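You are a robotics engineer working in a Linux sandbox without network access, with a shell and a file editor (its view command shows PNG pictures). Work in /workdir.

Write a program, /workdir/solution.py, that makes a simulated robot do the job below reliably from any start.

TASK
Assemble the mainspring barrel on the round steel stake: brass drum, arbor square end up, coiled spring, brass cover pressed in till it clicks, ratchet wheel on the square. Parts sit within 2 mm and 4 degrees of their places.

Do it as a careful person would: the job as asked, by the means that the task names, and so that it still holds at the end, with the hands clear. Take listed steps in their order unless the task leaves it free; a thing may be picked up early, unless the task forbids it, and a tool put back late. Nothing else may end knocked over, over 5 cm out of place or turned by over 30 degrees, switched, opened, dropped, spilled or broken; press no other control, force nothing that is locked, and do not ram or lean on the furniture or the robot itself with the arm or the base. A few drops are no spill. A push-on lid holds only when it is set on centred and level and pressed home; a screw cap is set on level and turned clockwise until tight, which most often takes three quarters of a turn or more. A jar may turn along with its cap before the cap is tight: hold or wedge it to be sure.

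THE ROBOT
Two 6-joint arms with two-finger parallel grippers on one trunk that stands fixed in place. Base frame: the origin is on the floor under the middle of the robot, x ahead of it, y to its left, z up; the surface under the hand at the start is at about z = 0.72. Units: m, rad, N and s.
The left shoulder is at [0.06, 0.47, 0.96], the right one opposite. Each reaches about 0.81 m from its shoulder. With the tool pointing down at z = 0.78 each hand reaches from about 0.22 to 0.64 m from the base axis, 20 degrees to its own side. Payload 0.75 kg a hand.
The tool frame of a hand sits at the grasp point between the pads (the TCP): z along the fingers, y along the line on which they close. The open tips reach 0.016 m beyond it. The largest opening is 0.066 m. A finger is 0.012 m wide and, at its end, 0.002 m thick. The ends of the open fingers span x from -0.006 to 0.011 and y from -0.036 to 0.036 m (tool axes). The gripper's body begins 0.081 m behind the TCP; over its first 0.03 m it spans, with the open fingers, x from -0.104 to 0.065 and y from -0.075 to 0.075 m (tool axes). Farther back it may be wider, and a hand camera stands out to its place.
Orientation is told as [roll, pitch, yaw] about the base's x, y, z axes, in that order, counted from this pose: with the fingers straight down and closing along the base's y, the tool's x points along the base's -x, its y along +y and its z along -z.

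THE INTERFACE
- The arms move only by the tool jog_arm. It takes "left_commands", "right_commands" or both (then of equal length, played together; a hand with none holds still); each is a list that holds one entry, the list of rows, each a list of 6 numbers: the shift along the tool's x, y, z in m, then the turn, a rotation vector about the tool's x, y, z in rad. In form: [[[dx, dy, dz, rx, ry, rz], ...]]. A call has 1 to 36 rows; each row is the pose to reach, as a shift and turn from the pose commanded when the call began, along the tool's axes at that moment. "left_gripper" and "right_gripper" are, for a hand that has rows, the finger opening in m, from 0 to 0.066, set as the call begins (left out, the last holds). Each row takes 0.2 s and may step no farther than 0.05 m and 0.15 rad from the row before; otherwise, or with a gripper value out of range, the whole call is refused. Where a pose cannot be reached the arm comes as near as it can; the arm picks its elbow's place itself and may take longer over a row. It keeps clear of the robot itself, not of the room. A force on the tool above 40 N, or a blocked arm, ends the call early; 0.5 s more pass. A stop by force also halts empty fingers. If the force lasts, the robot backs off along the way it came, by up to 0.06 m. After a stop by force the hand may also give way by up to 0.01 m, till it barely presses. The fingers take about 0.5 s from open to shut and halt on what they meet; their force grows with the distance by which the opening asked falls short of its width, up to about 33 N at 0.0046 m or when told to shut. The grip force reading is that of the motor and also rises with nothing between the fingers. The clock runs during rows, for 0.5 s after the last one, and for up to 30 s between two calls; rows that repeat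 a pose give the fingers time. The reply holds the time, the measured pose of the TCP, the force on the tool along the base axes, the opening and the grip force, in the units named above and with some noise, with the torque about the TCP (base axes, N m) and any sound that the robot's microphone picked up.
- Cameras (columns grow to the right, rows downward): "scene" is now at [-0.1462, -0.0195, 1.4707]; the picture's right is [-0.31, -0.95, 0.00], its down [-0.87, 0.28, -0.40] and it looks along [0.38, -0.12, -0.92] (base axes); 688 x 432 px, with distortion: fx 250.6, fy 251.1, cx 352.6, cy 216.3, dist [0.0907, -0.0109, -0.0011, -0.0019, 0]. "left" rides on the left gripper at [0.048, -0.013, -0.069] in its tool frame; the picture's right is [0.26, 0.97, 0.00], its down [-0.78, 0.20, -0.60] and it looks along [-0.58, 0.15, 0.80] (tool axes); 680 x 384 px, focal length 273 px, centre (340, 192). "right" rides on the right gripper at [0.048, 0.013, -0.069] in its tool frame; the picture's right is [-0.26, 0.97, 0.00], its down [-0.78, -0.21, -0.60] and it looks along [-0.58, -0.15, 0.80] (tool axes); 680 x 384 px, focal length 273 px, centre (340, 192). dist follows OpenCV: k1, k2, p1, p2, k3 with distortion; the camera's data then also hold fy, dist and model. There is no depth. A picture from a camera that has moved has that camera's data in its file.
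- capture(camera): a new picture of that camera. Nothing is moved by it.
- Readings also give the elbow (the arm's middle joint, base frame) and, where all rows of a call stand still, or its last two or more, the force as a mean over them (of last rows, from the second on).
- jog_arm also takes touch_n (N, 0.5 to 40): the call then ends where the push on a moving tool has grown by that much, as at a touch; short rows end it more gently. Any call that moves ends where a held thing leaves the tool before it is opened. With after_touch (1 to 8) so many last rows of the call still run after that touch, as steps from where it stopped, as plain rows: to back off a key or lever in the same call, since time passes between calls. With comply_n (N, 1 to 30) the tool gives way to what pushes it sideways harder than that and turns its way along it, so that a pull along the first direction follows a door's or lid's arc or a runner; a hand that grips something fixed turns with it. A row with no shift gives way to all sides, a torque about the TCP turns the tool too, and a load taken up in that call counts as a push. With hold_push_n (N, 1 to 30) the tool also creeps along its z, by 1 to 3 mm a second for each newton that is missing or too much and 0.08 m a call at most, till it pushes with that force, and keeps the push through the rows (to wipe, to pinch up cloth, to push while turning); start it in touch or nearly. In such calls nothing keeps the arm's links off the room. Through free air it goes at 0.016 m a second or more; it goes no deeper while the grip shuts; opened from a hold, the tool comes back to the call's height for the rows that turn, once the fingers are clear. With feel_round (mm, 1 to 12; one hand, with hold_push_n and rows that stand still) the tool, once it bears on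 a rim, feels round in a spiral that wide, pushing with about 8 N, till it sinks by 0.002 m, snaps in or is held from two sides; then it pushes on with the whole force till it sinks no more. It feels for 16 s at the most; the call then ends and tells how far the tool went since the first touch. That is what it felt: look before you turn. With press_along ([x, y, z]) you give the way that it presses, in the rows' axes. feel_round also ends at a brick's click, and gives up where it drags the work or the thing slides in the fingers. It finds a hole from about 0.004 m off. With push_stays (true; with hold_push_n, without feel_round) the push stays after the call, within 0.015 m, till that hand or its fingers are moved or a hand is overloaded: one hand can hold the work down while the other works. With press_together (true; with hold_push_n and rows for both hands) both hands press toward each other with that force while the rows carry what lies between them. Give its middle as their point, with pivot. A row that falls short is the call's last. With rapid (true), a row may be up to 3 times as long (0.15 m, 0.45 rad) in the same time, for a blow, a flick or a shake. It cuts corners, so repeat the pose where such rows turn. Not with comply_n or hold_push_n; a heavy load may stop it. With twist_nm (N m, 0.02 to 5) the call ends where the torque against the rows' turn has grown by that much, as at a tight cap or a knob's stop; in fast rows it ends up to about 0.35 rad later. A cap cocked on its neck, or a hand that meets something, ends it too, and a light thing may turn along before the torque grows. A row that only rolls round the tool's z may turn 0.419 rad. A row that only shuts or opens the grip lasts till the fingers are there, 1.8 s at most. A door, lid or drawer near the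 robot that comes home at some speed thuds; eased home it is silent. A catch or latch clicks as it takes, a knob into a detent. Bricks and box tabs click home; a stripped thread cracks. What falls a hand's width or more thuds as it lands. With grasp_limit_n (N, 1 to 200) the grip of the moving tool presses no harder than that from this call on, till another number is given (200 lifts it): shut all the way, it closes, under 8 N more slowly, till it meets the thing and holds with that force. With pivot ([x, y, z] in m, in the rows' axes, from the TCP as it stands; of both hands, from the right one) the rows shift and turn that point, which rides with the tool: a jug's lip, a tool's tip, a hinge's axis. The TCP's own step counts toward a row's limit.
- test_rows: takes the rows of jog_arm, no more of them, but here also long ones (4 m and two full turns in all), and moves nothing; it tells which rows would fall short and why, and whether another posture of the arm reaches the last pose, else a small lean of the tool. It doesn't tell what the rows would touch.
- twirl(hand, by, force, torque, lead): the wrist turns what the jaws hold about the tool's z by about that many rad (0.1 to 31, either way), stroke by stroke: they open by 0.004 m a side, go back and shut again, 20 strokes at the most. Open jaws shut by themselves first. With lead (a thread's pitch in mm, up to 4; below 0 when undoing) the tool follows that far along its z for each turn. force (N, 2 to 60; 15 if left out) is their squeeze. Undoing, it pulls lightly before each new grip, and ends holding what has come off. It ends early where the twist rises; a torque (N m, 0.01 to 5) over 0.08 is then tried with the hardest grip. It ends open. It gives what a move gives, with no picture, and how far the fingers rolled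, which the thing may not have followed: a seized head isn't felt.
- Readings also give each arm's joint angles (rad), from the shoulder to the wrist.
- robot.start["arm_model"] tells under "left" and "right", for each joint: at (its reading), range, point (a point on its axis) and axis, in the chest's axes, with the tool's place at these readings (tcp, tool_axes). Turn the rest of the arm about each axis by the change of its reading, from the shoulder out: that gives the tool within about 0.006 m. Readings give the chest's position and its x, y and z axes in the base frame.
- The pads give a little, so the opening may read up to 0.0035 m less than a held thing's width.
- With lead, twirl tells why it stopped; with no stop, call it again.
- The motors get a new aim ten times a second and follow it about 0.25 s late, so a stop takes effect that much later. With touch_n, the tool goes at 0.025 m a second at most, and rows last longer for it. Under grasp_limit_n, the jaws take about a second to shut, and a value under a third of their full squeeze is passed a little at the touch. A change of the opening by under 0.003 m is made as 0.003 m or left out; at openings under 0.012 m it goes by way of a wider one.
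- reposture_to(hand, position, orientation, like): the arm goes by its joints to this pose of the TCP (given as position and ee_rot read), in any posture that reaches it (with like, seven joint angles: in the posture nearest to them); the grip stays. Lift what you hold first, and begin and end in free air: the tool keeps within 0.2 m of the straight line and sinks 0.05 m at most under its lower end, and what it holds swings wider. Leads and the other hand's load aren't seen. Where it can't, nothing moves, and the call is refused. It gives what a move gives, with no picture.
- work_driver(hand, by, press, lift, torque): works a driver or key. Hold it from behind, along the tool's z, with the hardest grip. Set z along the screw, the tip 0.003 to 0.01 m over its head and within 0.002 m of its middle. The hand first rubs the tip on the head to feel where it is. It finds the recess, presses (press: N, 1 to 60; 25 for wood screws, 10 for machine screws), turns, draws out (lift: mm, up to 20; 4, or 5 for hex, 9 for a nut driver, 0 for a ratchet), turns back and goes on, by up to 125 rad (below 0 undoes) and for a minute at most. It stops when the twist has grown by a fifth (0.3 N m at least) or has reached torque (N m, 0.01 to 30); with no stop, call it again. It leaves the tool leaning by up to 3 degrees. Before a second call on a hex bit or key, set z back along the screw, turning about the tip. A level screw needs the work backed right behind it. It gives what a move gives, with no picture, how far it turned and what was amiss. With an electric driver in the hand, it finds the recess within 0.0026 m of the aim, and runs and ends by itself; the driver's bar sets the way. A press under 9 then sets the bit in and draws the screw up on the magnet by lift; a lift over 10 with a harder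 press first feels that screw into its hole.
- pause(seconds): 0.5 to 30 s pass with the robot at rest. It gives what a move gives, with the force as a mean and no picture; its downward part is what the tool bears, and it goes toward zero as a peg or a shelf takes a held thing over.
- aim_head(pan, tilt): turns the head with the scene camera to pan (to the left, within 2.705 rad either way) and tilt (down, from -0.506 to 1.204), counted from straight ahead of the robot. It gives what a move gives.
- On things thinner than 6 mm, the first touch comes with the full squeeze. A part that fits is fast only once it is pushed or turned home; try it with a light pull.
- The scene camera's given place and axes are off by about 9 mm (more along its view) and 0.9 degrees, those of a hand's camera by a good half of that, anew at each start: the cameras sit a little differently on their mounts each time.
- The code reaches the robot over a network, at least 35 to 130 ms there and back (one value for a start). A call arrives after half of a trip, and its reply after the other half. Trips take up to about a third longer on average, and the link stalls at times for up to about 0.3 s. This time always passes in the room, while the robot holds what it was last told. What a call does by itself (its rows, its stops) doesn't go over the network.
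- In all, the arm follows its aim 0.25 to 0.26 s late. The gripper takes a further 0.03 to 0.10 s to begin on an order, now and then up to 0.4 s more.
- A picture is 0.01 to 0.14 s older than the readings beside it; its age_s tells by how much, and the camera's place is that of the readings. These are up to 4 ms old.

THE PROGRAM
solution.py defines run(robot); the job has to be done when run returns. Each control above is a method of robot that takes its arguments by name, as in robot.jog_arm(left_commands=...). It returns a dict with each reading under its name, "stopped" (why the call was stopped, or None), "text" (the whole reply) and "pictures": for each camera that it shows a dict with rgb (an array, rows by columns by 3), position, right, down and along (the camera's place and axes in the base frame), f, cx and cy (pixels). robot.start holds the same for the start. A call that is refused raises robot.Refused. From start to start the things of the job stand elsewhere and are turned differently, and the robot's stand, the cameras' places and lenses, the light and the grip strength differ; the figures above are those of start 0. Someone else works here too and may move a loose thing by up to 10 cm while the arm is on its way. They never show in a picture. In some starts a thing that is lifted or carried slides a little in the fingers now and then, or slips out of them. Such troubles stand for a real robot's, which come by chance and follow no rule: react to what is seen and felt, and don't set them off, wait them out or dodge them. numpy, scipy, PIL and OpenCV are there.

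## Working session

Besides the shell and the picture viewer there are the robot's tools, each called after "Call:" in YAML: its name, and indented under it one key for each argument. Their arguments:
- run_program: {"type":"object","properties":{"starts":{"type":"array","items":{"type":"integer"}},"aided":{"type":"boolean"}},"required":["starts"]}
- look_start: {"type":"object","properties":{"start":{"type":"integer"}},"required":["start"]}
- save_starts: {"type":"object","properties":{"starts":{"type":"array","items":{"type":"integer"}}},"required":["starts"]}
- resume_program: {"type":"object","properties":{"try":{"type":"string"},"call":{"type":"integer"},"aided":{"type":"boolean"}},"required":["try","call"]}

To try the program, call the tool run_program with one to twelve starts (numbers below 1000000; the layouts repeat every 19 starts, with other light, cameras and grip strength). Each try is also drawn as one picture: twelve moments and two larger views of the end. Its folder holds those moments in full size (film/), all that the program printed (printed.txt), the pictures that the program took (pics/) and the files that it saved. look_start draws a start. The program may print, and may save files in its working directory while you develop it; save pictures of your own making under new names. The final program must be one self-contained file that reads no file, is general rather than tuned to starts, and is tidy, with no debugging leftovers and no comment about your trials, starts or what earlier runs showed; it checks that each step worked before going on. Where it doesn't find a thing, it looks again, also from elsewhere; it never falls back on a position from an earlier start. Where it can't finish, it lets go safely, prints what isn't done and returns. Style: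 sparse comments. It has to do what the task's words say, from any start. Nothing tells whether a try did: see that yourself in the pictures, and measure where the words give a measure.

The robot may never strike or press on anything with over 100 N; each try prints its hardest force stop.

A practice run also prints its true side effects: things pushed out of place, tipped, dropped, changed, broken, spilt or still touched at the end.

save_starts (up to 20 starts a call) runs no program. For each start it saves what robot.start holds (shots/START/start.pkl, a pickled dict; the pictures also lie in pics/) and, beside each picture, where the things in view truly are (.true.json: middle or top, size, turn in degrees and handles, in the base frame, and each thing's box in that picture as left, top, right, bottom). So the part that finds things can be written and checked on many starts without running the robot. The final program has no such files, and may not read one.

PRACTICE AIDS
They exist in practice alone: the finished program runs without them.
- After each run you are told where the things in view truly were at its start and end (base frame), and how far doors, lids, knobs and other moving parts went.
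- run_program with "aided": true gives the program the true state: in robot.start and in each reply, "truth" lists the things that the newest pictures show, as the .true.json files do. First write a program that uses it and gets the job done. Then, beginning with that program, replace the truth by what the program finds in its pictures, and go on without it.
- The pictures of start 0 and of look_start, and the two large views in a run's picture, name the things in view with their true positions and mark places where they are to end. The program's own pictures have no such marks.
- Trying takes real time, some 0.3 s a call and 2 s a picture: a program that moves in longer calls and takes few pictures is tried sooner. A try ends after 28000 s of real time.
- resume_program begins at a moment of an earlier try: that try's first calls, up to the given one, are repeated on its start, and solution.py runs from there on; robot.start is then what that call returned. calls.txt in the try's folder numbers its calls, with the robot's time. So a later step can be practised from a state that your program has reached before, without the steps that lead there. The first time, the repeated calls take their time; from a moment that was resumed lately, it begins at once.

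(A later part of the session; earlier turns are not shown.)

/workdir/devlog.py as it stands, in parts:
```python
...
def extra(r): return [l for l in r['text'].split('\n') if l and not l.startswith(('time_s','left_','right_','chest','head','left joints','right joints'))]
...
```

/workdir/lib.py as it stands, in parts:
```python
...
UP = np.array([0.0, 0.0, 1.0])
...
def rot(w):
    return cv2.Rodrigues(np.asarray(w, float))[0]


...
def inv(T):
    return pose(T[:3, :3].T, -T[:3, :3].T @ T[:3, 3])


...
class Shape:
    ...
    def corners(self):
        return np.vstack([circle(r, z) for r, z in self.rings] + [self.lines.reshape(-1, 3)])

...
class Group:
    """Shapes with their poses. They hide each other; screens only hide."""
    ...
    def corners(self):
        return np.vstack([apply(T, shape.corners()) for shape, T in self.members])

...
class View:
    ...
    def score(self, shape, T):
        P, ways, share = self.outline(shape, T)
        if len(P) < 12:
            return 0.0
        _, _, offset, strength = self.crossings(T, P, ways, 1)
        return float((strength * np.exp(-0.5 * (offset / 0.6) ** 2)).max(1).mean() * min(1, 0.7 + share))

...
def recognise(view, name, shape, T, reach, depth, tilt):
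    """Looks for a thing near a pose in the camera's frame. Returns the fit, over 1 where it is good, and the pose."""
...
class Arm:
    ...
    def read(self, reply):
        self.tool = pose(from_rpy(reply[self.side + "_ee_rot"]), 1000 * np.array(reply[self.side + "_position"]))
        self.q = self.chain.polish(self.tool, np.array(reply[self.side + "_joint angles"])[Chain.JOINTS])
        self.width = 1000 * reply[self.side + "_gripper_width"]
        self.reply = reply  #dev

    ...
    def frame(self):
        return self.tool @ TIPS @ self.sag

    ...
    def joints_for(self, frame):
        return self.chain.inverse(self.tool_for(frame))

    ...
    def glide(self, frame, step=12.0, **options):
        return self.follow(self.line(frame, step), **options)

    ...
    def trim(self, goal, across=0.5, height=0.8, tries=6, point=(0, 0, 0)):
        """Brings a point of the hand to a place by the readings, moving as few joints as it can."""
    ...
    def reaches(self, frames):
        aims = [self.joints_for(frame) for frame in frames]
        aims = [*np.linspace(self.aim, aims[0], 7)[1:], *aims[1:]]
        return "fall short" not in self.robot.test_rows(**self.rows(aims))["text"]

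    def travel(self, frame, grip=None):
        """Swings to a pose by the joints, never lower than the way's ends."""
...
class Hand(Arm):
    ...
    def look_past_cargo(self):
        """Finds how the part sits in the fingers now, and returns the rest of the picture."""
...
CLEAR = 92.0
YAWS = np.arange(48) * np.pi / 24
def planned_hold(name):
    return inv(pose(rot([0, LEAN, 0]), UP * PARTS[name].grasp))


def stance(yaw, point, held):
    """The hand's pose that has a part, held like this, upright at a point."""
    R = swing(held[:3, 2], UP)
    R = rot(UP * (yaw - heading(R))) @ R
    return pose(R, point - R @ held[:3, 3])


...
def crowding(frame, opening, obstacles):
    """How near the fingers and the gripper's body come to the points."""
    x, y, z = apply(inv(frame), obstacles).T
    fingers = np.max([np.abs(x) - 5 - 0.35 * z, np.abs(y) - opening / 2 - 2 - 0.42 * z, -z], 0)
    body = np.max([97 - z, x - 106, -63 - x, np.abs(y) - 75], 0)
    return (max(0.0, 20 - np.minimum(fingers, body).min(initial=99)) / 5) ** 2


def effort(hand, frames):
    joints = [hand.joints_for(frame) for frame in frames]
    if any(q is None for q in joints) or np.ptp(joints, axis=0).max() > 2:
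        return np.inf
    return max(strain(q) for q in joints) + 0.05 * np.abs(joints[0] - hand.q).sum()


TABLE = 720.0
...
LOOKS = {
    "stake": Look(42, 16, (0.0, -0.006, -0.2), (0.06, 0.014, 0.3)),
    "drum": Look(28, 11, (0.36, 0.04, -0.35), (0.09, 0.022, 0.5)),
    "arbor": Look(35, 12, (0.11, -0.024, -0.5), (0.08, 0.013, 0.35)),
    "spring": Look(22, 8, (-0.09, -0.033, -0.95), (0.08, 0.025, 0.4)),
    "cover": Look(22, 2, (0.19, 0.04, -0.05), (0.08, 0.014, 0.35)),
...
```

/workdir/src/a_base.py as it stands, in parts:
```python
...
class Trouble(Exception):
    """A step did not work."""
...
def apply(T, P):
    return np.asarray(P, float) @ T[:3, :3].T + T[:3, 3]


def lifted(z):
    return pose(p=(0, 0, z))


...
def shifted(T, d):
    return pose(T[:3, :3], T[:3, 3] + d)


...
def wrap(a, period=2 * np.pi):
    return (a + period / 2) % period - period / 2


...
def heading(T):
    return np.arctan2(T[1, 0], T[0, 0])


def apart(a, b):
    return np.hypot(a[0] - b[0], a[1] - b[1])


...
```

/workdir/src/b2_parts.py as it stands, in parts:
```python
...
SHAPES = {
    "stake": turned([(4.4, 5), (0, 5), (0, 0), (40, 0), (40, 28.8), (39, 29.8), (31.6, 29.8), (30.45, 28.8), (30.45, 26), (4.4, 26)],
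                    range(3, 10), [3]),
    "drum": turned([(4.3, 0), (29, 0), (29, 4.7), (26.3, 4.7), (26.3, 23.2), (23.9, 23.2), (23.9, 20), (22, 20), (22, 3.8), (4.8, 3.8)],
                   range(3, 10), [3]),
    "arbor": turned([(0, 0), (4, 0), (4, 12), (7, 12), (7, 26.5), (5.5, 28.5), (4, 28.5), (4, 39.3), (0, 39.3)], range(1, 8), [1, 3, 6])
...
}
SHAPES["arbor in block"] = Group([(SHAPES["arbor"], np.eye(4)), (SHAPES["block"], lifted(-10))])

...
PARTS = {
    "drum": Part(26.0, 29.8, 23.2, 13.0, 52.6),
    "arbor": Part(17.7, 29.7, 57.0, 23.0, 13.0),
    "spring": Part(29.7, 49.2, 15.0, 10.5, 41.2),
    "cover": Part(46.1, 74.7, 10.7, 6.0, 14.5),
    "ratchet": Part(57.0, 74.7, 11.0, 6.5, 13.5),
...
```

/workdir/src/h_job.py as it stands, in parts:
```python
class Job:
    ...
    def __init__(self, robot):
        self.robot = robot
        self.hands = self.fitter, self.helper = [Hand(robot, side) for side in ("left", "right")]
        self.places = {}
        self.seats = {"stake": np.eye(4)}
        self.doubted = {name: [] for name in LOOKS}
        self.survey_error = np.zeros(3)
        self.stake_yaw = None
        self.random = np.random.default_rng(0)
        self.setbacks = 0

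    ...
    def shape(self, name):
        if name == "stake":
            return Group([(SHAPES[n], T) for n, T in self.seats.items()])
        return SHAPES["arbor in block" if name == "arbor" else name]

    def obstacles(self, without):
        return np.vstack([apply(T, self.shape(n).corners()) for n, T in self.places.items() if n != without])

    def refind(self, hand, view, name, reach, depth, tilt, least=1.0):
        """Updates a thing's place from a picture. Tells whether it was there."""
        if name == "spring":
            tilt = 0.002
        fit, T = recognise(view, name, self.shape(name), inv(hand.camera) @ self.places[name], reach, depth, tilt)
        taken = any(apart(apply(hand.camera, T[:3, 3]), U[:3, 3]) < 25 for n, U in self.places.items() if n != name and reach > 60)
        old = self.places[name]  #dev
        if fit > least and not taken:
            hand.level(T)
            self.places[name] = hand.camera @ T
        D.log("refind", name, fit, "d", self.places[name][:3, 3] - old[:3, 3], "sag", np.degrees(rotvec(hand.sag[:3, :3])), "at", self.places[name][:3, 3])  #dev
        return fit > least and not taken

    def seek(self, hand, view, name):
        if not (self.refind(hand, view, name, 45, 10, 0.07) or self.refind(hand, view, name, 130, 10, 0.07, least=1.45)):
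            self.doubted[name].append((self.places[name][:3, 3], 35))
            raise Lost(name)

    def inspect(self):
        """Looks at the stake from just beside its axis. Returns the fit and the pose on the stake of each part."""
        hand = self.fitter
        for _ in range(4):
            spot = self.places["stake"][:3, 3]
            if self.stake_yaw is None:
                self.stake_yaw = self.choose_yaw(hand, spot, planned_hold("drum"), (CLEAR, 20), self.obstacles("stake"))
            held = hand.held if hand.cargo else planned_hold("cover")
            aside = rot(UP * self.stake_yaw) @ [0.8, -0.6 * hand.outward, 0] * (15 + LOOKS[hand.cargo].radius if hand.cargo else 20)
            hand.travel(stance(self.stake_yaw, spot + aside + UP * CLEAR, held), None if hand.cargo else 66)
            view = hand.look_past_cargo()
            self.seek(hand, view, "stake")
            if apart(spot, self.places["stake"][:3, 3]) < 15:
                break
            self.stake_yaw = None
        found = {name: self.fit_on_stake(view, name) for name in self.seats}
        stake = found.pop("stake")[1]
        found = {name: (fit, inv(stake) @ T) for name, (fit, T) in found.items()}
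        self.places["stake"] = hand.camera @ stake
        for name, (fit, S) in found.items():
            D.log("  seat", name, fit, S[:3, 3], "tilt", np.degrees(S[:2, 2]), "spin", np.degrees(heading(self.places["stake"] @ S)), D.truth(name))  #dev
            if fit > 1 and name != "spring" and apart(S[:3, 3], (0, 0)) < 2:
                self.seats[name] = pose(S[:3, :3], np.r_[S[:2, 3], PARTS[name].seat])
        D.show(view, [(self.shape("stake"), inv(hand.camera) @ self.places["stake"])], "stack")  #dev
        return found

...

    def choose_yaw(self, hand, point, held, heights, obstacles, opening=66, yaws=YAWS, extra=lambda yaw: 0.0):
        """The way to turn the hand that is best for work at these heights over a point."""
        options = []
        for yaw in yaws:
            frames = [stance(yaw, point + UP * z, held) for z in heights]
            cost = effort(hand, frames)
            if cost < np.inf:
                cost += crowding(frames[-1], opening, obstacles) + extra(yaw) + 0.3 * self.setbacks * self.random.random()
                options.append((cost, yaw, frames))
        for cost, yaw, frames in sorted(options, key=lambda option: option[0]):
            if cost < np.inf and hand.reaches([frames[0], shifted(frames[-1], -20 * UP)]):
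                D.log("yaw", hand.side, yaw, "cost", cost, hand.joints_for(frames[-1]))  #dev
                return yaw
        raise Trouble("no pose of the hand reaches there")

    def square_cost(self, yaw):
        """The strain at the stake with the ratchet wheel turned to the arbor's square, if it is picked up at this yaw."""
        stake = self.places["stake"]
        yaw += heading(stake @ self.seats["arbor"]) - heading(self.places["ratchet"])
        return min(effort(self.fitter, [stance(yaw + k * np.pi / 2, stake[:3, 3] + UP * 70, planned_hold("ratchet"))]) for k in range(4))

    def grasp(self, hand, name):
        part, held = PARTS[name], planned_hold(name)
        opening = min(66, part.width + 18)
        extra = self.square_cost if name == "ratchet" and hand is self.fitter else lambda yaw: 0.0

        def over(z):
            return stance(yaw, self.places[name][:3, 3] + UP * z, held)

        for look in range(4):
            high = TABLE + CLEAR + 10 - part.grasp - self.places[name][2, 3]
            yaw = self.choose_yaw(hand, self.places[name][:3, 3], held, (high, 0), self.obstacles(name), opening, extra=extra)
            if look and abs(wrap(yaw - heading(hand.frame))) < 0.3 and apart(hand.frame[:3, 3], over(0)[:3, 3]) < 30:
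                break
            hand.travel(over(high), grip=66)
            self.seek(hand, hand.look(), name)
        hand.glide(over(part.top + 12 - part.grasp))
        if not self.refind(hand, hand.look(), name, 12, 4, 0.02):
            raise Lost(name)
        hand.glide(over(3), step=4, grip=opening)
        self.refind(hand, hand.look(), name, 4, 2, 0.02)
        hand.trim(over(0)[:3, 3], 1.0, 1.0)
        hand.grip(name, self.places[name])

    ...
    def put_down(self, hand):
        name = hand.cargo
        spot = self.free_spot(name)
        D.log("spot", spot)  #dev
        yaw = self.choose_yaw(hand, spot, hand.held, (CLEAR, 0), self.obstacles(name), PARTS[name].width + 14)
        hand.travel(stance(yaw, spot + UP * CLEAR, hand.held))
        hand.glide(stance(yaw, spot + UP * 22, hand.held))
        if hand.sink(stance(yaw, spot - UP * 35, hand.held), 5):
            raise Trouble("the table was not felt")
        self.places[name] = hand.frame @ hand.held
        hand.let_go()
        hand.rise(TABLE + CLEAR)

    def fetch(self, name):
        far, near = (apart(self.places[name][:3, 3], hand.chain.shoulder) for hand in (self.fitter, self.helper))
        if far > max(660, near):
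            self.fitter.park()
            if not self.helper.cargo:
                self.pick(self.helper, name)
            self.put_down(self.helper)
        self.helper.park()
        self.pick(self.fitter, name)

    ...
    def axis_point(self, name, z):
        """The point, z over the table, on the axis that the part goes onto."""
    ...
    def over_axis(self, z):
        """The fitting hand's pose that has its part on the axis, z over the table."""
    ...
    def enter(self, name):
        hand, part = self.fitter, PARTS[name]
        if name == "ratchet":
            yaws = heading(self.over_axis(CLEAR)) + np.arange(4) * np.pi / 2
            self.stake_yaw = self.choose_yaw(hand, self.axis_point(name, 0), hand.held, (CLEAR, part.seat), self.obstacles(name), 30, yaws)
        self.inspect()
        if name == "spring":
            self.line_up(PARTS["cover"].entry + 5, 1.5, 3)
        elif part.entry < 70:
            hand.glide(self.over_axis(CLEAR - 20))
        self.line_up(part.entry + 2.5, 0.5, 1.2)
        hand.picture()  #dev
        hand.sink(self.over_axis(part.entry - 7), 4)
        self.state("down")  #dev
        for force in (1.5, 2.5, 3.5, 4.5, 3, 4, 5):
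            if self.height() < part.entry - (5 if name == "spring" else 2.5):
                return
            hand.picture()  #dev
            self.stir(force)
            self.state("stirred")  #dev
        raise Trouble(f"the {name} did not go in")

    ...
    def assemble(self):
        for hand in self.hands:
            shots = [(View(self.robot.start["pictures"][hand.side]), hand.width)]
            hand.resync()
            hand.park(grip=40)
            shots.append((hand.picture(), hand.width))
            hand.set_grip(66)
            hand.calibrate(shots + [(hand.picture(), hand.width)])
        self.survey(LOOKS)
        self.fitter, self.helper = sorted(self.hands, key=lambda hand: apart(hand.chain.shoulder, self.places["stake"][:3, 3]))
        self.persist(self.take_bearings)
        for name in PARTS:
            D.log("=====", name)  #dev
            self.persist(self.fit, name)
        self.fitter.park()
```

```bash
cd /workdir && cat solution.py build.py devlog.py dev.py lg.sh replay.py; cat layouts.txt; ls runs
```

```text
import sys; sys.path.insert(0,'/workdir')
import lib, devlog
def run(robot):
    devlog.wrap_run(robot, lambda r: lib.Job(r).assemble())
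import glob,sys,re
txt='\n\n\n'.join(open(f).read().strip('\n') for f in sorted(glob.glob('/workdir/src/*.py')))+'\n'
open('/workdir/lib.py','w').write(txt.replace('import numpy as np\n','import numpy as np\nimport devlog as D\n',1))
if 'final' in sys.argv:
    open('/workdir/solution.py','w').write(''.join(l for l in txt.splitlines(True) if '#dev' not in l))
import numpy as np, time
np.set_printoptions(precision=2,suppress=True,linewidth=200)
F=None; IMS=[]; ROBOT=None; MOVES=[]
def fmt(x):
    if isinstance(x,(float,np.floating)): return f'{x:.2f}'
    if isinstance(x,np.ndarray): return '['+' '.join(f'{v:.1f}' for v in x.ravel())+']'
    return str(x)
def log(*a):
    if F: F.write(f'{len(ROBOT.log):3d} '+' '.join(map(fmt,a))+'\n'); F.flush()
def show(view,items,text):
    if F:
        from viz import draw
        try: IMS.append(draw(view,items,220,f'{len(ROBOT.log)} {text}'))
        except Exception as e: pass
def extra(r): return [l for l in r['text'].split('\n') if l and not l.startswith(('time_s','left_','right_','chest','head','left joints','right joints'))]
def truth(n):
    from dev import NAMES
    t=ROBOT.truth.get(NAMES[n]) if ROBOT else None
    return t and (np.array(t['centre'])*1000,t['tilt'],t['yaw'])
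from dev import NAMES
def wrap_run(robot,go):
    global F,ROBOT
    from dev import Rec
    from viz import sheet
    import traceback
    ROBOT=Rec(robot); F=open('log.txt','w'); t=time.time()
    try: go(ROBOT)
    except Exception as e:
        log('EXC',traceback.format_exc()); print('EXC',repr(e))
    finally:
        ROBOT.save(MOVES)
        if IMS: sheet(IMS,8,'fits.png')
        log('real',time.time()-t)
import pickle, numpy as np
class Rec:
    """records every call"""
    def __init__(s,robot):
        s._r=robot; s.start=robot.start; s.Refused=robot.Refused; s.log=[]; s.truth={}; s.tag=None; s._note(robot.start)
    def _note(s,r):
        for t in r.get('truth',[]): s.truth[t['name']]=t
    def __getattr__(s,n):
        f=getattr(s._r,n)
        def g(**kw):
            r=f(**kw); s._note(r); s.log.append((n,kw,r,s.tag)); return r
        return g
    def save(s,extra=None):
        pickle.dump(dict(start=s.start,log=s.log,extra=extra),open('rec.pkl','wb'))
NAMES=dict(drum='toothed barrel drum',arbor='barrel arbor',spring='coiled mainspring',cover='barrel cover',ratchet='ratchet wheel',stake='round steel stake',block='arbor block')
#!/bin/bash
# lg.sh run [from-pattern] : condensed log
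grep -v "  trim \[\|  sink" /workdir/runs/$1/log.txt | sed -n "/${2:-.}/,\$p" | grep -v "^ *File\|^    \|Traceback\|^$" | cut -c1-${3:-170}
import pickle,numpy as np,re
from lib import *
import devlog as D
from viz import draw,sheet
class Fake:
    def __init__(s,run):
        s.R=pickle.load(open(f'/workdir/runs/{run}/rec.pkl','rb')); s.start=s.R['start']; s.log=s.R['log']; s.hands={}
    def hand(s,side):
        if side not in s.hands:
            h=Hand(s,side); shots=[(View(s.start['pictures'][side]),h.width)]
            for n,kw,r,t in s.log:
                if n=='capture' and kw['camera']==side and len(shots)<3:
                    h.read(r) if side+'_position' in r else None
                    shots.append((View(r['pictures'][side]),w))
                if side+'_gripper_width' in r: w=1000*r[side+'_gripper_width']
            h.calibrate(shots); s.hands[side]=h
        return s.hands[side]
    def at(s,i):
        "state at the capture logged as call i"
        n,kw,r,t=s.log[i-1]; side=kw['camera']; h=s.hand(side)
        h.read([x[2] for x in s.log[:i] if side+'_position' in x[2]][-1]); s.capture=lambda camera:r
        s.truth={t['name']:t for x in [s.start]+[y[2] for y in s.log[:i]] for t in x.get('truth',[])}
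        return h,h.look()
== 0 [0.3716, 0.1918, 1.0313] [0.3351, -0.1153, 0.9982] [-0.311, 1.161] [-0.0, -0.0001, 0.9599] [-0.1462 -0.0195  1.4707] (432, 688, 3) (384, 680, 3) 272.6 272.6 None
    toothed barrel drum [0.315, 0.176, 0.731] [0.06, 0.06, 0.023] 76.0 [0.72, 0.743]
    barrel arbor [0.405, 0.2, 0.758] [0.014, 0.014, 0.057] -85.0 [0.73, 0.787]
    coiled mainspring [0.44, 0.11, 0.727] [0.042, 0.042, 0.015] 66.0 [0.72, 0.735]
    ratchet wheel [0.32, -0.096, 0.726] [0.033, 0.033, 0.011] 10.0 [0.72, 0.731]
    barrel cover [0.33, -0.326, 0.725] [0.047, 0.047, 0.011] 128.0 [0.72, 0.731]
    arbor block [0.405, 0.2, 0.731] [0.06, 0.06, 0.022] -85.0 [0.72, 0.742]
    round steel stake [0.42, 0.0, 0.735] [0.08, 0.08, 0.03] -90.0 [0.72, 0.75]
    solder reel [0.545, 0.105, 0.732] [0.052, 0.052, 0.024] 90.0 [0.72, 0.744]
    socket switch [0.578, -0.016, 0.751] None None None
    steel parts tray [0.56, 0.225, 0.729] [0.13, 0.09, 0.018] 92.0 [0.72, 0.738]
    soldering iron rest [0.67, 0.13, 0.736] [0.11, 0.06, 0.032] 90.0 [0.72, 0.752]
    lighter button [0.687, -0.162, 0.725] None None None
== 1 [0.4191, 0.2198, 0.9696] [0.3223, -0.1457, 1.0192] [0.232, 0.836] [-0.0, 0.0001, 0.96] [-0.1177  0.021   1.4906] (432, 688, 3) (384, 680, 3) 272.6 272.6 None
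    toothed barrel drum [0.397, 0.131, 0.731] [0.06, 0.06, 0.023] 168.0 [0.72, 0.743]
    barrel arbor [0.456, 0.241, 0.758] [0.014, 0.014, 0.057] -87.0 [0.73, 0.787]
    coiled mainspring [0.334, -0.146, 0.727] [0.042, 0.042, 0.015] -38.0 [0.72, 0.735]
    ratchet wheel [0.33, -0.043, 0.726] [0.033, 0.033, 0.011] -90.0 [0.72, 0.731]
    barrel cover [0.494, -0.094, 0.725] [0.047, 0.047, 0.011] 62.0 [0.72, 0.731]
    arbor block [0.456, 0.241, 0.731] [0.06, 0.06, 0.022] -87.0 [0.72, 0.742]
    steel parts tray [0.56, 0.225, 0.729] [0.13, 0.09, 0.018] 92.0 [0.72, 0.738]
    solder reel [0.545, 0.105, 0.732] [0.052, 0.052, 0.024] 90.0 [0.72, 0.744]
    round steel stake [0.42, 0.0, 0.735] [0.08, 0.08, 0.03] -90.0 [0.72, 0.75]
    socket switch [0.578, -0.016, 0.751] None None None
    soldering iron rest [0.67, 0.13, 0.736] [0.11, 0.06, 0.032] 90.0 [0.72, 0.752]
== 2 [0.4622, 0.3619, 0.9915] [0.4548, -0.7143, 0.9335] [0.023, 0.89] [-0.0, 0.0001, 0.96] [-0.1229  0.0018  1.4909] (432, 688, 3) (384, 680, 3) 272.6 272.6 None
    toothed barrel drum [0.417, 0.325, 0.731] [0.06, 0.06, 0.023] 115.0 [0.72, 0.743]
    barrel arbor [0.598, 0.337, 0.758] [0.014, 0.014, 0.057] -66.0 [0.73, 0.787]
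    coiled mainspring [0.432, -0.082, 0.727] [0.042, 0.042, 0.015] 81.0 [0.72, 0.735]
    ratchet wheel [0.451, 0.053, 0.726] [0.033, 0.033, 0.011] 59.0 [0.72, 0.731]
    barrel cover [0.526, -0.146, 0.725] [0.047, 0.047, 0.011] 64.0 [0.72, 0.731]
    arbor block [0.598, 0.337, 0.731] [0.06, 0.06, 0.022] -66.0 [0.72, 0.742]
    tub lid [0.688, -0.625, 0.756] [0.078, 0.078, 0.01] 90.0 [0.751, 0.761]
    black screw tub [0.688, -0.625, 0.739] [0.07, 0.07, 0.037] 90.0 [0.72, 0.757]
    steel parts tray [0.71, 0.325, 0.729] [0.13, 0.09, 0.018] 92.0 [0.72, 0.738]
    solder reel [0.695, 0.205, 0.732] [0.052, 0.052, 0.024] 90.0 [0.72, 0.744]
    round steel stake [0.57, 0.1, 0.735] [0.08, 0.08, 0.03] -90.0 [0.72, 0.75]
== 3 [0.3729, 0.1892, 1.0047] [0.3867, -0.1584, 0.9604] [0.138, 1.126] [0.0, -0.0, 0.96] [-0.1409  0.0092  1.473 ] (432, 688, 3) (384, 680, 3) 272.6 272.6 None
    toothed barrel drum [0.292, 0.165, 0.731] [0.06, 0.06, 0.023] 74.0 [0.72, 0.743]
    barrel arbor [0.341, 0.284, 0.758] [0.014, 0.014, 0.057] -65.0 [0.73, 0.787]
    coiled mainspring [0.337, -0.02, 0.727] [0.042, 0.042, 0.015] 67.0 [0.72, 0.735]
    ratchet wheel [0.455, -0.07, 0.726] [0.033, 0.033, 0.011] 89.0 [0.72, 0.731]
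    barrel cover [0.461, -0.194, 0.725] [0.047, 0.047, 0.011] 161.0 [0.72, 0.731]
    round steel stake [0.42, 0.1, 0.735] [0.08, 0.08, 0.03] -90.0 [0.72, 0.75]
    arbor block [0.341, 0.284, 0.731] [0.06, 0.06, 0.022] -65.0 [0.72, 0.742]
    solder reel [0.545, 0.205, 0.732] [0.052, 0.052, 0.024] 90.0 [0.72, 0.744]
    socket switch [0.578, 0.084, 0.751] None None None
    steel parts tray [0.56, 0.325, 0.729] [0.13, 0.09, 0.018] 92.0 [0.72, 0.738]
    lighter button [0.687, -0.062, 0.725] None None None
    movement cover [0.706, -0.257, 0.722] [0.059, 0.038, 0.004] 19.0 [0.72, 0.724]
    soldering iron rest [0.67, 0.23, 0.736] [0.11, 0.06, 0.032] 90.0 [0.72, 0.752]
    orange lighter [0.723, -0.064, 0.725] [0.078, 0.023, 0.011] -174.0 [0.72, 0.731]
    large plain gear [0.739, -0.202, 0.721] [0.018, 0.017, 0.003] 90.0 [0.72, 0.723]
== 4 [0.3324, 0.1218, 1.0535] [0.3307, -0.1263, 1.0163] [-0.272, 1.115] [-0.0, -0.0001, 0.96] [-0.1419 -0.0182  1.4736] (432, 688, 3) (384, 680, 3) 272.6 272.6 None
    toothed barrel drum [0.484, 0.101, 0.731] [0.06, 0.06, 0.023] -149.0 [0.72, 0.743]
    barrel arbor [0.389, 0.21, 0.758] [0.014, 0.014, 0.057] -125.0 [0.73, 0.787]
    coiled mainspring [0.522, -0.296, 0.727] [0.042, 0.042, 0.015] 107.0 [0.72, 0.735]
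    ratchet wheel [0.435, -0.112, 0.726] [0.033, 0.033, 0.011] -153.0 [0.72, 0.731]
    barrel cover [0.375, 0.092, 0.725] [0.047, 0.047, 0.011] 21.0 [0.72, 0.731]
    round steel stake [0.47, 0.0, 0.735] [0.08, 0.08, 0.03] -90.0 [0.72, 0.75]
    arbor block [0.389, 0.21, 0.731] [0.06, 0.06, 0.022] -125.0 [0.72, 0.742]
    socket switch [0.628, -0.016, 0.751] None None None
    solder reel [0.595, 0.105, 0.732] [0.052, 0.052, 0.024] 90.0 [0.72, 0.744]
    steel parts tray [0.61, 0.225, 0.729] [0.13, 0.09, 0.018] 92.0 [0.72, 0.738]
== 5 [0.3443, 0.2376, 1.0558] [0.286, -0.0467, 1.0229] [0.436, 0.963] [0.0001, -0.0002, 0.9599] [-0.1352  0.0334  1.4848] (432, 688, 3) (384, 680, 3) 272.6 272.6 None
    toothed barrel drum [0.572, 0.211, 0.731] [0.06, 0.06, 0.023] -91.0 [0.72, 0.743]
    barrel arbor [0.474, 0.266, 0.758] [0.014, 0.014, 0.057] -71.0 [0.73, 0.787]
    coiled mainspring [0.371, 0.166, 0.727] [0.042, 0.042, 0.015] 38.0 [0.72, 0.735]
    ratchet wheel [0.505, -0.018, 0.726] [0.033, 0.033, 0.011] -178.0 [0.72, 0.731]
    barrel cover [0.412, -0.05, 0.725] [0.047, 0.047, 0.011] -31.0 [0.72, 0.731]
    arbor block [0.474, 0.266, 0.731] [0.06, 0.06, 0.022] -71.0 [0.72, 0.742]
    round steel stake [0.52, 0.1, 0.735] [0.08, 0.08, 0.03] -90.0 [0.72, 0.75]
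    solder reel [0.645, 0.205, 0.732] [0.052, 0.052, 0.024] 90.0 [0.72, 0.744]
== 6 [0.2707, 0.1041, 1.0669] [0.366, -0.2025, 1.0181] [-0.236, 0.972] [-0.0002, 0.0002, 0.96] [-0.1306 -0.0185  1.4842] (432, 688, 3) (384, 680, 3) 272.6 272.6 None
    toothed barrel drum [0.532, -0.175, 0.731] [0.06, 0.06, 0.023] -22.0 [0.72, 0.743]
    barrel arbor [0.52, 0.19, 0.758] [0.014, 0.014, 0.057] -85.0 [0.73, 0.787]
    coiled mainspring [0.437, 0.216, 0.727] [0.042, 0.042, 0.015] -9.0 [0.72, 0.735]
    ratchet wheel [0.413, -0.259, 0.726] [0.033, 0.033, 0.011] -69.0 [0.72, 0.731]
    barrel cover [0.429, -0.117, 0.725] [0.047, 0.047, 0.011] -88.0 [0.72, 0.731]
    round steel stake [0.52, 0.0, 0.735] [0.08, 0.08, 0.03] -90.0 [0.72, 0.75]
    arbor block [0.52, 0.19, 0.731] [0.06, 0.06, 0.022] -85.0 [0.72, 0.742]
    socket switch [0.678, -0.015, 0.751] None None None
== 7 [0.4205, 0.4188, 1.0008] [0.2891, -0.0266, 1.0476] [0.056, 1.089] [0.0001, 0.0, 0.96] [-0.1373  0.0039  1.4756] (432, 688, 3) (384, 680, 3) 272.6 272.6 None
    toothed barrel drum [0.319, 0.261, 0.731] [0.06, 0.06, 0.023] -142.0 [0.72, 0.743]
    barrel arbor [0.256, 0.385, 0.758] [0.014, 0.014, 0.057] -90.0 [0.73, 0.787]
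    coiled mainspring [0.29, -0.115, 0.727] [0.042, 0.042, 0.015] -94.0 [0.72, 0.735]
    ratchet wheel [0.265, -0.03, 0.726] [0.033, 0.033, 0.011] -122.0 [0.72, 0.731]
    barrel cover [0.279, 0.064, 0.725] [0.047, 0.047, 0.011] 12.0 [0.72, 0.731]
    steel parts tray [0.51, 0.375, 0.729] [0.13, 0.09, 0.018] 92.0 [0.72, 0.738]
    arbor block [0.256, 0.385, 0.731] [0.06, 0.06, 0.022] -90.0 [0.72, 0.742]
    solder reel [0.495, 0.255, 0.732] [0.052, 0.052, 0.024] 90.0 [0.72, 0.744]
    round steel stake [0.37, 0.15, 0.735] [0.08, 0.08, 0.03] -90.0 [0.72, 0.75]
    soldering iron rest [0.62, 0.28, 0.736] [0.11, 0.06, 0.032] 90.0 [0.72, 0.752]
    socket switch [0.528, 0.134, 0.751] None None None
== 8 [0.3817, 0.1704, 0.9647] [0.3951, -0.1371, 0.9648] [-0.18, 1.143] [0.0, -0.0, 0.9601] [-0.1427 -0.0117  1.4718] (432, 688, 3) (384, 680, 3) 272.6 272.6 None
    toothed barrel drum [0.405, -0.102, 0.731] [0.06, 0.06, 0.023] -18.0 [0.72, 0.743]
    barrel arbor [0.332, 0.2, 0.758] [0.014, 0.014, 0.057] -58.0 [0.73, 0.787]
    coiled mainspring [0.426, 0.142, 0.727] [0.042, 0.042, 0.015] 158.0 [0.72, 0.735]
    ratchet wheel [0.403, -0.264, 0.726] [0.033, 0.033, 0.011] -107.0 [0.72, 0.731]
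    barrel cover [0.301, 0.016, 0.725] [0.047, 0.047, 0.011] 7.0 [0.72, 0.731]
    arbor block [0.332, 0.2, 0.731] [0.06, 0.06, 0.022] -58.0 [0.72, 0.742]
    round steel stake [0.42, 0.0, 0.735] [0.08, 0.08, 0.03] -90.0 [0.72, 0.75]
    solder reel [0.545, 0.105, 0.732] [0.052, 0.052, 0.024] 90.0 [0.72, 0.744]
    steel parts tray [0.56, 0.225, 0.729] [0.13, 0.09, 0.018] 92.0 [0.72, 0.738]
    socket switch [0.578, -0.016, 0.751] None None None
    lighter button [0.687, -0.162, 0.725] None None None
    soldering iron rest [0.67, 0.13, 0.736] [0.11, 0.06, 0.032] 90.0 [0.72, 0.752]
    orange lighter [0.723, -0.164, 0.725] [0.078, 0.023, 0.011] -174.0 [0.72, 0.731]
    movement cover [0.706, -0.357, 0.722] [0.059, 0.038, 0.004] 19.0 [0.72, 0.724]
== 9 [0.4152, 0.3777, 1.0545] [0.3512, -0.0408, 0.9946] [0.461, 0.965] [-0.0001, -0.0, 0.96] [-0.1362  0.0352  1.4847] (432, 688, 3) (384, 680, 3) 272.6 272.6 None
    toothed barrel drum [0.388, 0.16, 0.731] [0.06, 0.06, 0.023] 172.0 [0.72, 0.743]
    barrel arbor [0.408, 0.286, 0.758] [0.014, 0.014, 0.057] -106.0 [0.73, 0.787]
    coiled mainspring [0.307, 0.25, 0.727] [0.042, 0.042, 0.015] -140.0 [0.72, 0.735]
    ratchet wheel [0.463, 0.139, 0.726] [0.033, 0.033, 0.011] -51.0 [0.72, 0.731]
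    barrel cover [0.399, -0.122, 0.725] [0.047, 0.047, 0.011] -32.0 [0.72, 0.731]
    round steel stake [0.42, 0.05, 0.735] [0.08, 0.08, 0.03] -90.0 [0.72, 0.75]
    arbor block [0.408, 0.286, 0.731] [0.06, 0.06, 0.022] -106.0 [0.72, 0.742]
    socket switch [0.578, 0.034, 0.751] None None None
    steel parts tray [0.56, 0.275, 0.729] [0.13, 0.09, 0.018] 92.0 [0.72, 0.738]
    solder reel [0.545, 0.155, 0.732] [0.052, 0.052, 0.024] 90.0 [0.72, 0.744]
    lighter button [0.687, -0.112, 0.725] None None None
== 10 [0.2779, 0.0813, 1.0608] [0.3191, -0.154, 1.0283] [0.012, 0.646] [-0.0001, 0.0001, 0.9601] [-1.0990e-01  1.2000e-03  1.5131e+00] (432, 688, 3) (384, 680, 3) 272.6 272.6 None
    toothed barrel drum [0.499, 0.107, 0.731] [0.06, 0.06, 0.023] 75.0 [0.72, 0.743]
    barrel arbor [0.412, 0.192, 0.758] [0.014, 0.014, 0.057] -80.0 [0.73, 0.787]
    coiled mainspring [0.48, -0.199, 0.727] [0.042, 0.042, 0.015] 126.0 [0.72, 0.735]
    ratchet wheel [0.452, -0.096, 0.726] [0.033, 0.033, 0.011] -6.0 [0.72, 0.731]
    barrel cover [0.573, -0.094, 0.725] [0.047, 0.047, 0.011] 116.0 [0.72, 0.731]
    arbor block [0.412, 0.192, 0.731] [0.06, 0.06, 0.022] -80.0 [0.72, 0.742]
    round steel stake [0.52, 0.0, 0.735] [0.08, 0.08, 0.03] -90.0 [0.72, 0.75]
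== 11 [0.3873, 0.1565, 0.9724] [0.3342, -0.1165, 0.9792] [0.075, 0.956] [0.0, 0.0, 0.9601] [-0.1276  0.0061  1.4854] (432, 688, 3) (384, 680, 3) 272.6 272.6 None
    toothed barrel drum [0.412, -0.155, 0.731] [0.06, 0.06, 0.023] -86.0 [0.72, 0.743]
    barrel arbor [0.439, 0.205, 0.758] [0.014, 0.014, 0.057] -63.0 [0.73, 0.787]
    coiled mainspring [0.533, -0.224, 0.727] [0.042, 0.042, 0.015] -110.0 [0.72, 0.735]
    ratchet wheel [0.427, 0.081, 0.726] [0.033, 0.033, 0.011] -169.0 [0.72, 0.731]
    barrel cover [0.333, 0.057, 0.725] [0.047, 0.047, 0.011] 35.0 [0.72, 0.731]
    arbor block [0.439, 0.205, 0.731] [0.06, 0.06, 0.022] -63.0 [0.72, 0.742]
    round steel stake [0.47, 0.0, 0.735] [0.08, 0.08, 0.03] -90.0 [0.72, 0.75]
    solder reel [0.595, 0.105, 0.732] [0.052, 0.052, 0.024] 90.0 [0.72, 0.744]
    steel parts tray [0.61, 0.225, 0.729] [0.13, 0.09, 0.018] 92.0 [0.72, 0.738]
    socket switch [0.628, -0.016, 0.751] None None None
    soldering iron rest [0.72, 0.13, 0.736] [0.11, 0.06, 0.032] 90.0 [0.72, 0.752]
== 12 [0.3876, 0.1572, 0.977] [0.3385, -0.1033, 0.9924] [0.15, 1.169] [-0.0, 0.0001, 0.9599] [-0.1445  0.0094  1.4702] (432, 688, 3) (384, 680, 3) 272.6 272.6 None
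    toothed barrel drum [0.354, 0.185, 0.731] [0.06, 0.06, 0.023] 99.0 [0.72, 0.743]
    barrel arbor [0.459, 0.233, 0.758] [0.014, 0.014, 0.057] -112.0 [0.73, 0.787]
    coiled mainspring [0.34, -0.21, 0.727] [0.042, 0.042, 0.015] -140.0 [0.72, 0.735]
    ratchet wheel [0.377, -0.052, 0.726] [0.033, 0.033, 0.011] -147.0 [0.72, 0.731]
    barrel cover [0.523, -0.121, 0.725] [0.047, 0.047, 0.011] -101.0 [0.72, 0.731]
    arbor block [0.459, 0.233, 0.731] [0.06, 0.06, 0.022] -112.0 [0.72, 0.742]
    round steel stake [0.47, 0.05, 0.735] [0.08, 0.08, 0.03] -90.0 [0.72, 0.75]
    solder reel [0.595, 0.155, 0.732] [0.052, 0.052, 0.024] 90.0 [0.72, 0.744]
    socket switch [0.628, 0.034, 0.751] None None None
    steel parts tray [0.61, 0.275, 0.729] [0.13, 0.09, 0.018] 92.0 [0.72, 0.738]
    soldering iron rest [0.72, 0.18, 0.736] [0.11, 0.06, 0.032] 90.0 [0.72, 0.752]
== 13 [0.3752, 0.1848, 1.0199] [0.2774, -0.0828, 1.0624] [-0.094, 1.047] [0.0, -0.0001, 0.96] [-0.1344 -0.0069  1.4785] (432, 688, 3) (384, 680, 3) 272.6 272.6 None
    toothed barrel drum [0.315, 0.05, 0.731] [0.06, 0.06, 0.023] -21.0 [0.72, 0.743]
    barrel arbor [0.351, 0.237, 0.758] [0.014, 0.014, 0.057] -69.0 [0.73, 0.787]
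    coiled mainspring [0.427, 0.146, 0.727] [0.042, 0.042, 0.015] 159.0 [0.72, 0.735]
    ratchet wheel [0.362, -0.138, 0.726] [0.033, 0.033, 0.011] -29.0 [0.72, 0.731]
    barrel cover [0.467, -0.107, 0.725] [0.047, 0.047, 0.011] -50.0 [0.72, 0.731]
    arbor block [0.351, 0.237, 0.731] [0.06, 0.06, 0.022] -69.0 [0.72, 0.742]
    round steel stake [0.42, 0.05, 0.735] [0.08, 0.08, 0.03] -90.0 [0.72, 0.75]
    solder reel [0.545, 0.155, 0.732] [0.052, 0.052, 0.024] 90.0 [0.72, 0.744]
    steel parts tray [0.56, 0.275, 0.729] [0.13, 0.09, 0.018] 92.0 [0.72, 0.738]
    socket switch [0.578, 0.035, 0.751] None None None
    soldering iron rest [0.67, 0.18, 0.736] [0.11, 0.06, 0.032] 90.0 [0.72, 0.752]
== 14 [0.4045, 0.2834, 1.0513] [0.336, -0.1126, 1.0142] [0.086, 1.04] [-0.0, -0.0, 0.9599] [-0.1337  0.0062  1.4791] (432, 688, 3) (384, 680, 3) 272.6 272.6 None
    toothed barrel drum [0.422, 0.16, 0.731] [0.06, 0.06, 0.023] -137.0 [0.72, 0.743]
    barrel arbor [0.46, 0.276, 0.758] [0.014, 0.014, 0.057] -86.0 [0.73, 0.787]
    coiled mainspring [0.525, 0.171, 0.727] [0.042, 0.042, 0.015] 34.0 [0.72, 0.735]
    ratchet wheel [0.48, -0.036, 0.726] [0.033, 0.033, 0.011] 87.0 [0.72, 0.731]
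    barrel cover [0.421, -0.181, 0.725] [0.047, 0.047, 0.011] -55.0 [0.72, 0.731]
    arbor block [0.46, 0.276, 0.731] [0.06, 0.06, 0.022] -86.0 [0.72, 0.742]
    round steel stake [0.52, 0.05, 0.735] [0.08, 0.08, 0.03] -90.0 [0.72, 0.75]
    steel parts tray [0.66, 0.275, 0.729] [0.13, 0.09, 0.018] 92.0 [0.72, 0.738]
    solder reel [0.645, 0.155, 0.732] [0.052, 0.052, 0.024] 90.0 [0.72, 0.744]
== 15 [0.4244, 0.3588, 1.0079] [0.3532, -0.0202, 0.9912] [-0.04, 0.929] [0.0001, -0.0, 0.96] [-0.1255 -0.0033  1.4877] (432, 688, 3) (384, 680, 3) 272.6 272.6 None
    toothed barrel drum [0.366, 0.196, 0.731] [0.06, 0.06, 0.023] -54.0 [0.72, 0.743]
    barrel arbor [0.415, 0.303, 0.758] [0.014, 0.014, 0.057] -100.0 [0.73, 0.787]
    coiled mainspring [0.403, -0.098, 0.727] [0.042, 0.042, 0.015] 24.0 [0.72, 0.735]
    ratchet wheel [0.39, 0.111, 0.726] [0.033, 0.033, 0.011] -80.0 [0.72, 0.731]
    barrel cover [0.497, 0.188, 0.725] [0.047, 0.047, 0.011] 116.0 [0.72, 0.731]
    arbor block [0.415, 0.303, 0.731] [0.06, 0.06, 0.022] -100.0 [0.72, 0.742]
    round steel stake [0.47, 0.05, 0.735] [0.08, 0.08, 0.03] -90.0 [0.72, 0.75]
    steel parts tray [0.61, 0.275, 0.729] [0.13, 0.09, 0.018] 92.0 [0.72, 0.738]
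    socket switch [0.628, 0.034, 0.751] None None None
    solder reel [0.595, 0.155, 0.732] [0.052, 0.052, 0.024] 90.0 [0.72, 0.744]
    soldering iron rest [0.72, 0.18, 0.736] [0.11, 0.06, 0.032] 90.0 [0.72, 0.752]
== 16 [0.4653, 0.347, 0.992] [0.3506, -0.0439, 0.9645] [0.332, 0.857] [-0.0001, -0.0, 0.9601] [-0.1255  0.028   1.4937] (432, 688, 3) (384, 680, 3) 272.6 272.6 None
    toothed barrel drum [0.447, 0.207, 0.731] [0.06, 0.06, 0.023] -78.0 [0.72, 0.743]
    barrel arbor [0.345, 0.265, 0.758] [0.014, 0.014, 0.057] -108.0 [0.73, 0.787]
    coiled mainspring [0.283, 0.043, 0.727] [0.042, 0.042, 0.015] 12.0 [0.72, 0.735]
    ratchet wheel [0.384, -0.061, 0.726] [0.033, 0.033, 0.011] -52.0 [0.72, 0.731]
    barrel cover [0.329, 0.142, 0.725] [0.047, 0.047, 0.011] 80.0 [0.72, 0.731]
    round steel stake [0.42, 0.1, 0.735] [0.08, 0.08, 0.03] -90.0 [0.72, 0.75]
    steel parts tray [0.56, 0.325, 0.729] [0.13, 0.09, 0.018] 92.0 [0.72, 0.738]
    arbor block [0.345, 0.265, 0.731] [0.06, 0.06, 0.022] -108.0 [0.72, 0.742]
    solder reel [0.545, 0.205, 0.732] [0.052, 0.052, 0.024] 90.0 [0.72, 0.744]
    socket switch [0.578, 0.084, 0.751] None None None
    soldering iron rest [0.67, 0.23, 0.736] [0.11, 0.06, 0.032] 90.0 [0.72, 0.752]
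    lighter button [0.687, -0.062, 0.725] None None None
    orange lighter [0.723, -0.064, 0.725] [0.078, 0.023, 0.011] -174.0 [0.72, 0.731]
== 17 [0.3525, 0.2248, 1.0345] [0.3483, -0.0609, 0.9928] [-0.099, 1.112] [0.0001, -0.0001, 0.96] [-0.1395 -0.0068  1.4739] (432, 688, 3) (384, 680, 3) 272.6 272.6 None
    toothed barrel drum [0.423, 0.205, 0.731] [0.06, 0.06, 0.023] 18.0 [0.72, 0.743]
    barrel arbor [0.408, 0.296, 0.758] [0.014, 0.014, 0.057] -89.0 [0.73, 0.787]
    coiled mainspring [0.412, -0.024, 0.727] [0.042, 0.042, 0.015] 17.0 [0.72, 0.735]
    ratchet wheel [0.543, -0.096, 0.726] [0.033, 0.033, 0.011] 55.0 [0.72, 0.731]
    barrel cover [0.303, 0.149, 0.725] [0.047, 0.047, 0.011] 29.0 [0.72, 0.731]
    arbor block [0.408, 0.296, 0.731] [0.06, 0.06, 0.022] -89.0 [0.72, 0.742]
    round steel stake [0.47, 0.1, 0.735] [0.08, 0.08, 0.03] -90.0 [0.72, 0.75]
    solder reel [0.595, 0.205, 0.732] [0.052, 0.052, 0.024] 90.0 [0.72, 0.744]
    socket switch [0.628, 0.084, 0.751] None None None
    steel parts tray [0.61, 0.325, 0.729] [0.13, 0.09, 0.018] 92.0 [0.72, 0.738]
== 18 [0.372, 0.1918, 0.9869] [0.3968, -0.1299, 0.9739] [0.337, 0.89] [-0.0, 0.0001, 0.9601] [-0.1276  0.0278  1.4908] (432, 688, 3) (384, 680, 3) 272.6 272.6 None
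    toothed barrel drum [0.407, 0.121, 0.731] [0.06, 0.06, 0.023] 157.0 [0.72, 0.743]
    barrel arbor [0.401, 0.258, 0.758] [0.014, 0.014, 0.057] -110.0 [0.73, 0.787]
    coiled mainspring [0.531, -0.096, 0.727] [0.042, 0.042, 0.015] 10.0 [0.72, 0.735]
    ratchet wheel [0.536, 0.194, 0.726] [0.033, 0.033, 0.011] 108.0 [0.72, 0.731]
    barrel cover [0.428, -0.092, 0.725] [0.047, 0.047, 0.011] -124.0 [0.72, 0.731]
    arbor block [0.401, 0.258, 0.731] [0.06, 0.06, 0.022] -110.0 [0.72, 0.742]
    round steel stake [0.52, 0.1, 0.735] [0.08, 0.08, 0.03] -90.0 [0.72, 0.75]
    solder reel [0.645, 0.205, 0.732] [0.052, 0.052, 0.024] 90.0 [0.72, 0.744]
    socket switch [0.678, 0.084, 0.751] None None None
    steel parts tray [0.66, 0.325, 0.729] [0.13, 0.09, 0.018] 92.0 [0.72, 0.738]
002_start0
003_start0
004_start0
005_start0
005_start5
006_start0
007_start0
008_start1
008_start10
008_start11
008_start15
008_start17
008_start2
008_start22
008_start24
008_start28
008_start4
008_start6
008_start7
009_start0
009_start3
010_start0
010_start5
011_start16
011_start7
012_start16
012_start7
013_start0
013_start16
```

View /workdir/start0/pics/000_scene.png

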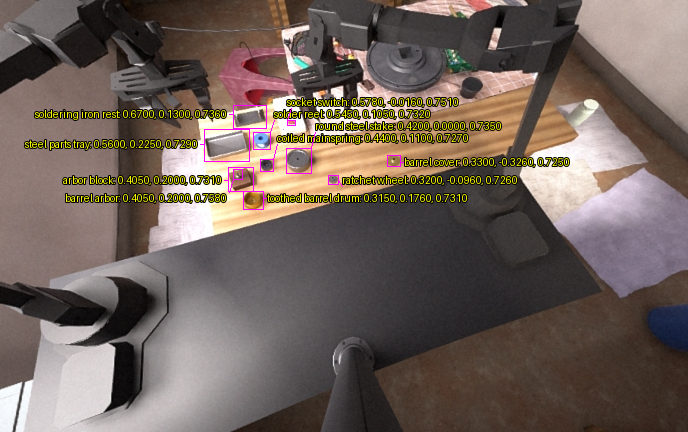

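```bash
cd /workdir && python3 - <<'EOF'
import re
s=open('src/h_job.py').read()

s=s.replace('''        fit, T = recognise(view, name, self.shape(name), inv(hand.camera) @ self.places[name], reach, depth, tilt)
''','''        fit, T = recognise(view, name, self.shape(name), inv(hand.camera) @ self.places[name], reach, depth, tilt)
        if name == "arbor":
            D.log("  arbor alone", view.score(ARBOR_OVER_BLOCK, T))  #dev
''')

old=s[s.index('    def inspect(self):'):s.index('        found = {name: self.fit_on_stake')]
new='''    def beside_stake(self, yaw):
        """The fitting hand's pose from which it sees the stake past its part."""
        hand = self.fitter
        aside = rot(UP * yaw) @ [0.8, -0.6 * hand.outward, 0] * (15 + LOOKS[hand.cargo].radius if hand.cargo else 20)
        return stance(yaw, self.places["stake"][:3, 3] + aside + UP * CLEAR, hand.held if hand.cargo else planned_hold("cover"))

    def plan_stake_yaw(self):
        hand, stake = self.fitter, self.places["stake"]
        name, held, yaws = hand.cargo or "drum", hand.held if hand.cargo else planned_hold("drum"), YAWS
        if name == "ratchet":
            yaws = heading(stake @ self.seats["arbor"]) - heading(stance(0, UP, held) @ held) + YAWS[::12]
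        self.stake_yaw = self.choose_yaw(
            hand, lambda yaw: [self.beside_stake(yaw), stance(yaw, stake[:3, 3] + UP * PARTS[name].seat, held)],
            self.obstacles("stake", name), PARTS[name].width + 14, yaws, self.stake_yaw)

    def inspect(self):
        """Looks at the stake from just beside its axis. Returns the fit and the pose on the stake of each part."""
        hand = self.fitter
        for _ in range(4):
            spot = self.places["stake"][:3, 3]
            if hand.cargo or self.stake_yaw is None or hand.joints_for(self.beside_stake(self.stake_yaw)) is None:
                self.plan_stake_yaw()
            hand.travel(self.beside_stake(self.stake_yaw), None if hand.cargo else 66)
            view = hand.look_past_cargo()
            self.seek(hand, view, "stake")
            if apart(spot, self.places["stake"][:3, 3]) < 15:
                break
'''
s=s.replace(old,new)

s=s.replace('''    def obstacles(self, without):
        return np.vstack([apply(T, self.shape(n).corners()) for n, T in self.places.items() if n != without])''','''    def obstacles(self, *without):
        return np.vstack([apply(T, self.shape(n).corners()) for n, T in self.places.items() if n not in without])''')

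old=s[s.index('    def choose_yaw('):s.index('    def square_cost')]
new='''    def choose_yaw(self, hand, frames_at, obstacles, opening, yaws=YAWS, so_far=None, extra=lambda yaw: 0.0):
        """The best way to turn the hand for the poses that go with it. The last of them is the lowest."""
        options = []
        for yaw in yaws:
            frames = frames_at(yaw)
            cost = effort(hand, frames)
            if cost < np.inf:
                cost += crowding(frames[-1], opening, obstacles) + extra(yaw) - (so_far is not None and abs(wrap(yaw - so_far)) < 0.1)
                options.append((cost + 0.5 * self.setbacks * (1 + np.sin(3 * yaw + 2 * self.setbacks)), yaw, frames))
        for cost, yaw, frames in sorted(options, key=lambda option: option[0]):
            if cost < np.inf and hand.reaches([frames[0], shifted(frames[-1], -20 * UP)]):
                D.log("yaw", hand.side, yaw, "cost", cost, hand.joints_for(frames[-1]))  #dev
                return yaw
        raise Trouble("no pose of the hand reaches there")

'''
s=s.replace(old,new)

old=s[s.index('        def over(z):'):s.index('        if not self.refind(hand, hand.look(), name, 12, 4, 0.02):')]
new='''        def over(z, yaw):
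            return stance(yaw, self.places[name][:3, 3] + UP * z, held)

        yaw = None
        for look in range(4):
            high = TABLE + CLEAR + 10 - part.grasp - self.places[name][2, 3]
            yaw = self.choose_yaw(hand, lambda y: [over(high, y), over(0, y)], self.obstacles(name), opening, YAWS, yaw, extra)
            if look and abs(wrap(yaw - heading(hand.frame))) < 0.3 and apart(hand.frame[:3, 3], over(0, yaw)[:3, 3]) < 30:
                break
            hand.travel(over(high, yaw), grip=66)
            self.seek(hand, hand.look(), name)
        hand.glide(over(part.top + 12 - part.grasp, yaw))
'''
s=s.replace(old,new)
s=s.replace('hand.glide(over(3), step=4','hand.glide(over(3, yaw), step=4').replace('hand.trim(over(0)[:3, 3]','hand.trim(over(0, yaw)[:3, 3]')
s=s.replace('''        yaw = self.choose_yaw(hand, spot, hand.held, (CLEAR, 0), self.obstacles(name), PARTS[name].width + 14)
''','''        yaw = self.choose_yaw(hand, lambda y: [stance(y, spot + UP * z, hand.held) for z in (CLEAR, 0)],
                              self.obstacles(name), PARTS[name].width + 14)
''')
s=s.replace('''        if name == "ratchet":
            yaws = heading(self.over_axis(CLEAR)) + np.arange(4) * np.pi / 2
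            self.stake_yaw = self.choose_yaw(hand, self.axis_point(name, 0), hand.held, (CLEAR, part.seat), self.obstacles(name), 30, yaws)
''','')
s=s.replace('''        if far > max(660, near):''','''        if far > max(660, near) and name != "arbor":''')
s=s.replace('''key=lambda hand: apart(hand.chain.shoulder, self.places["stake"][:3, 3]))''','''key=lambda hand: sum(
            apart(hand.chain.shoulder, self.places[name][:3, 3]) for name in ("stake", "arbor")))''')
s=s.replace('''        self.random = np.random.default_rng(0)
''','')
open('src/h_job.py','w').write(s)
s=open('src/b2_parts.py').read()
s=s.replace('''SHAPES["arbor in block"] =''','''ARBOR_OVER_BLOCK = Group([(SHAPES["arbor"], np.eye(4))], [(SHAPES["block"], lifted(-10))])
SHAPES["arbor in block"] =''')
open('src/b2_parts.py','w').write(s)
EOF
python3 build.py && python3 -c "import lib"
```

```text
(no output)
```

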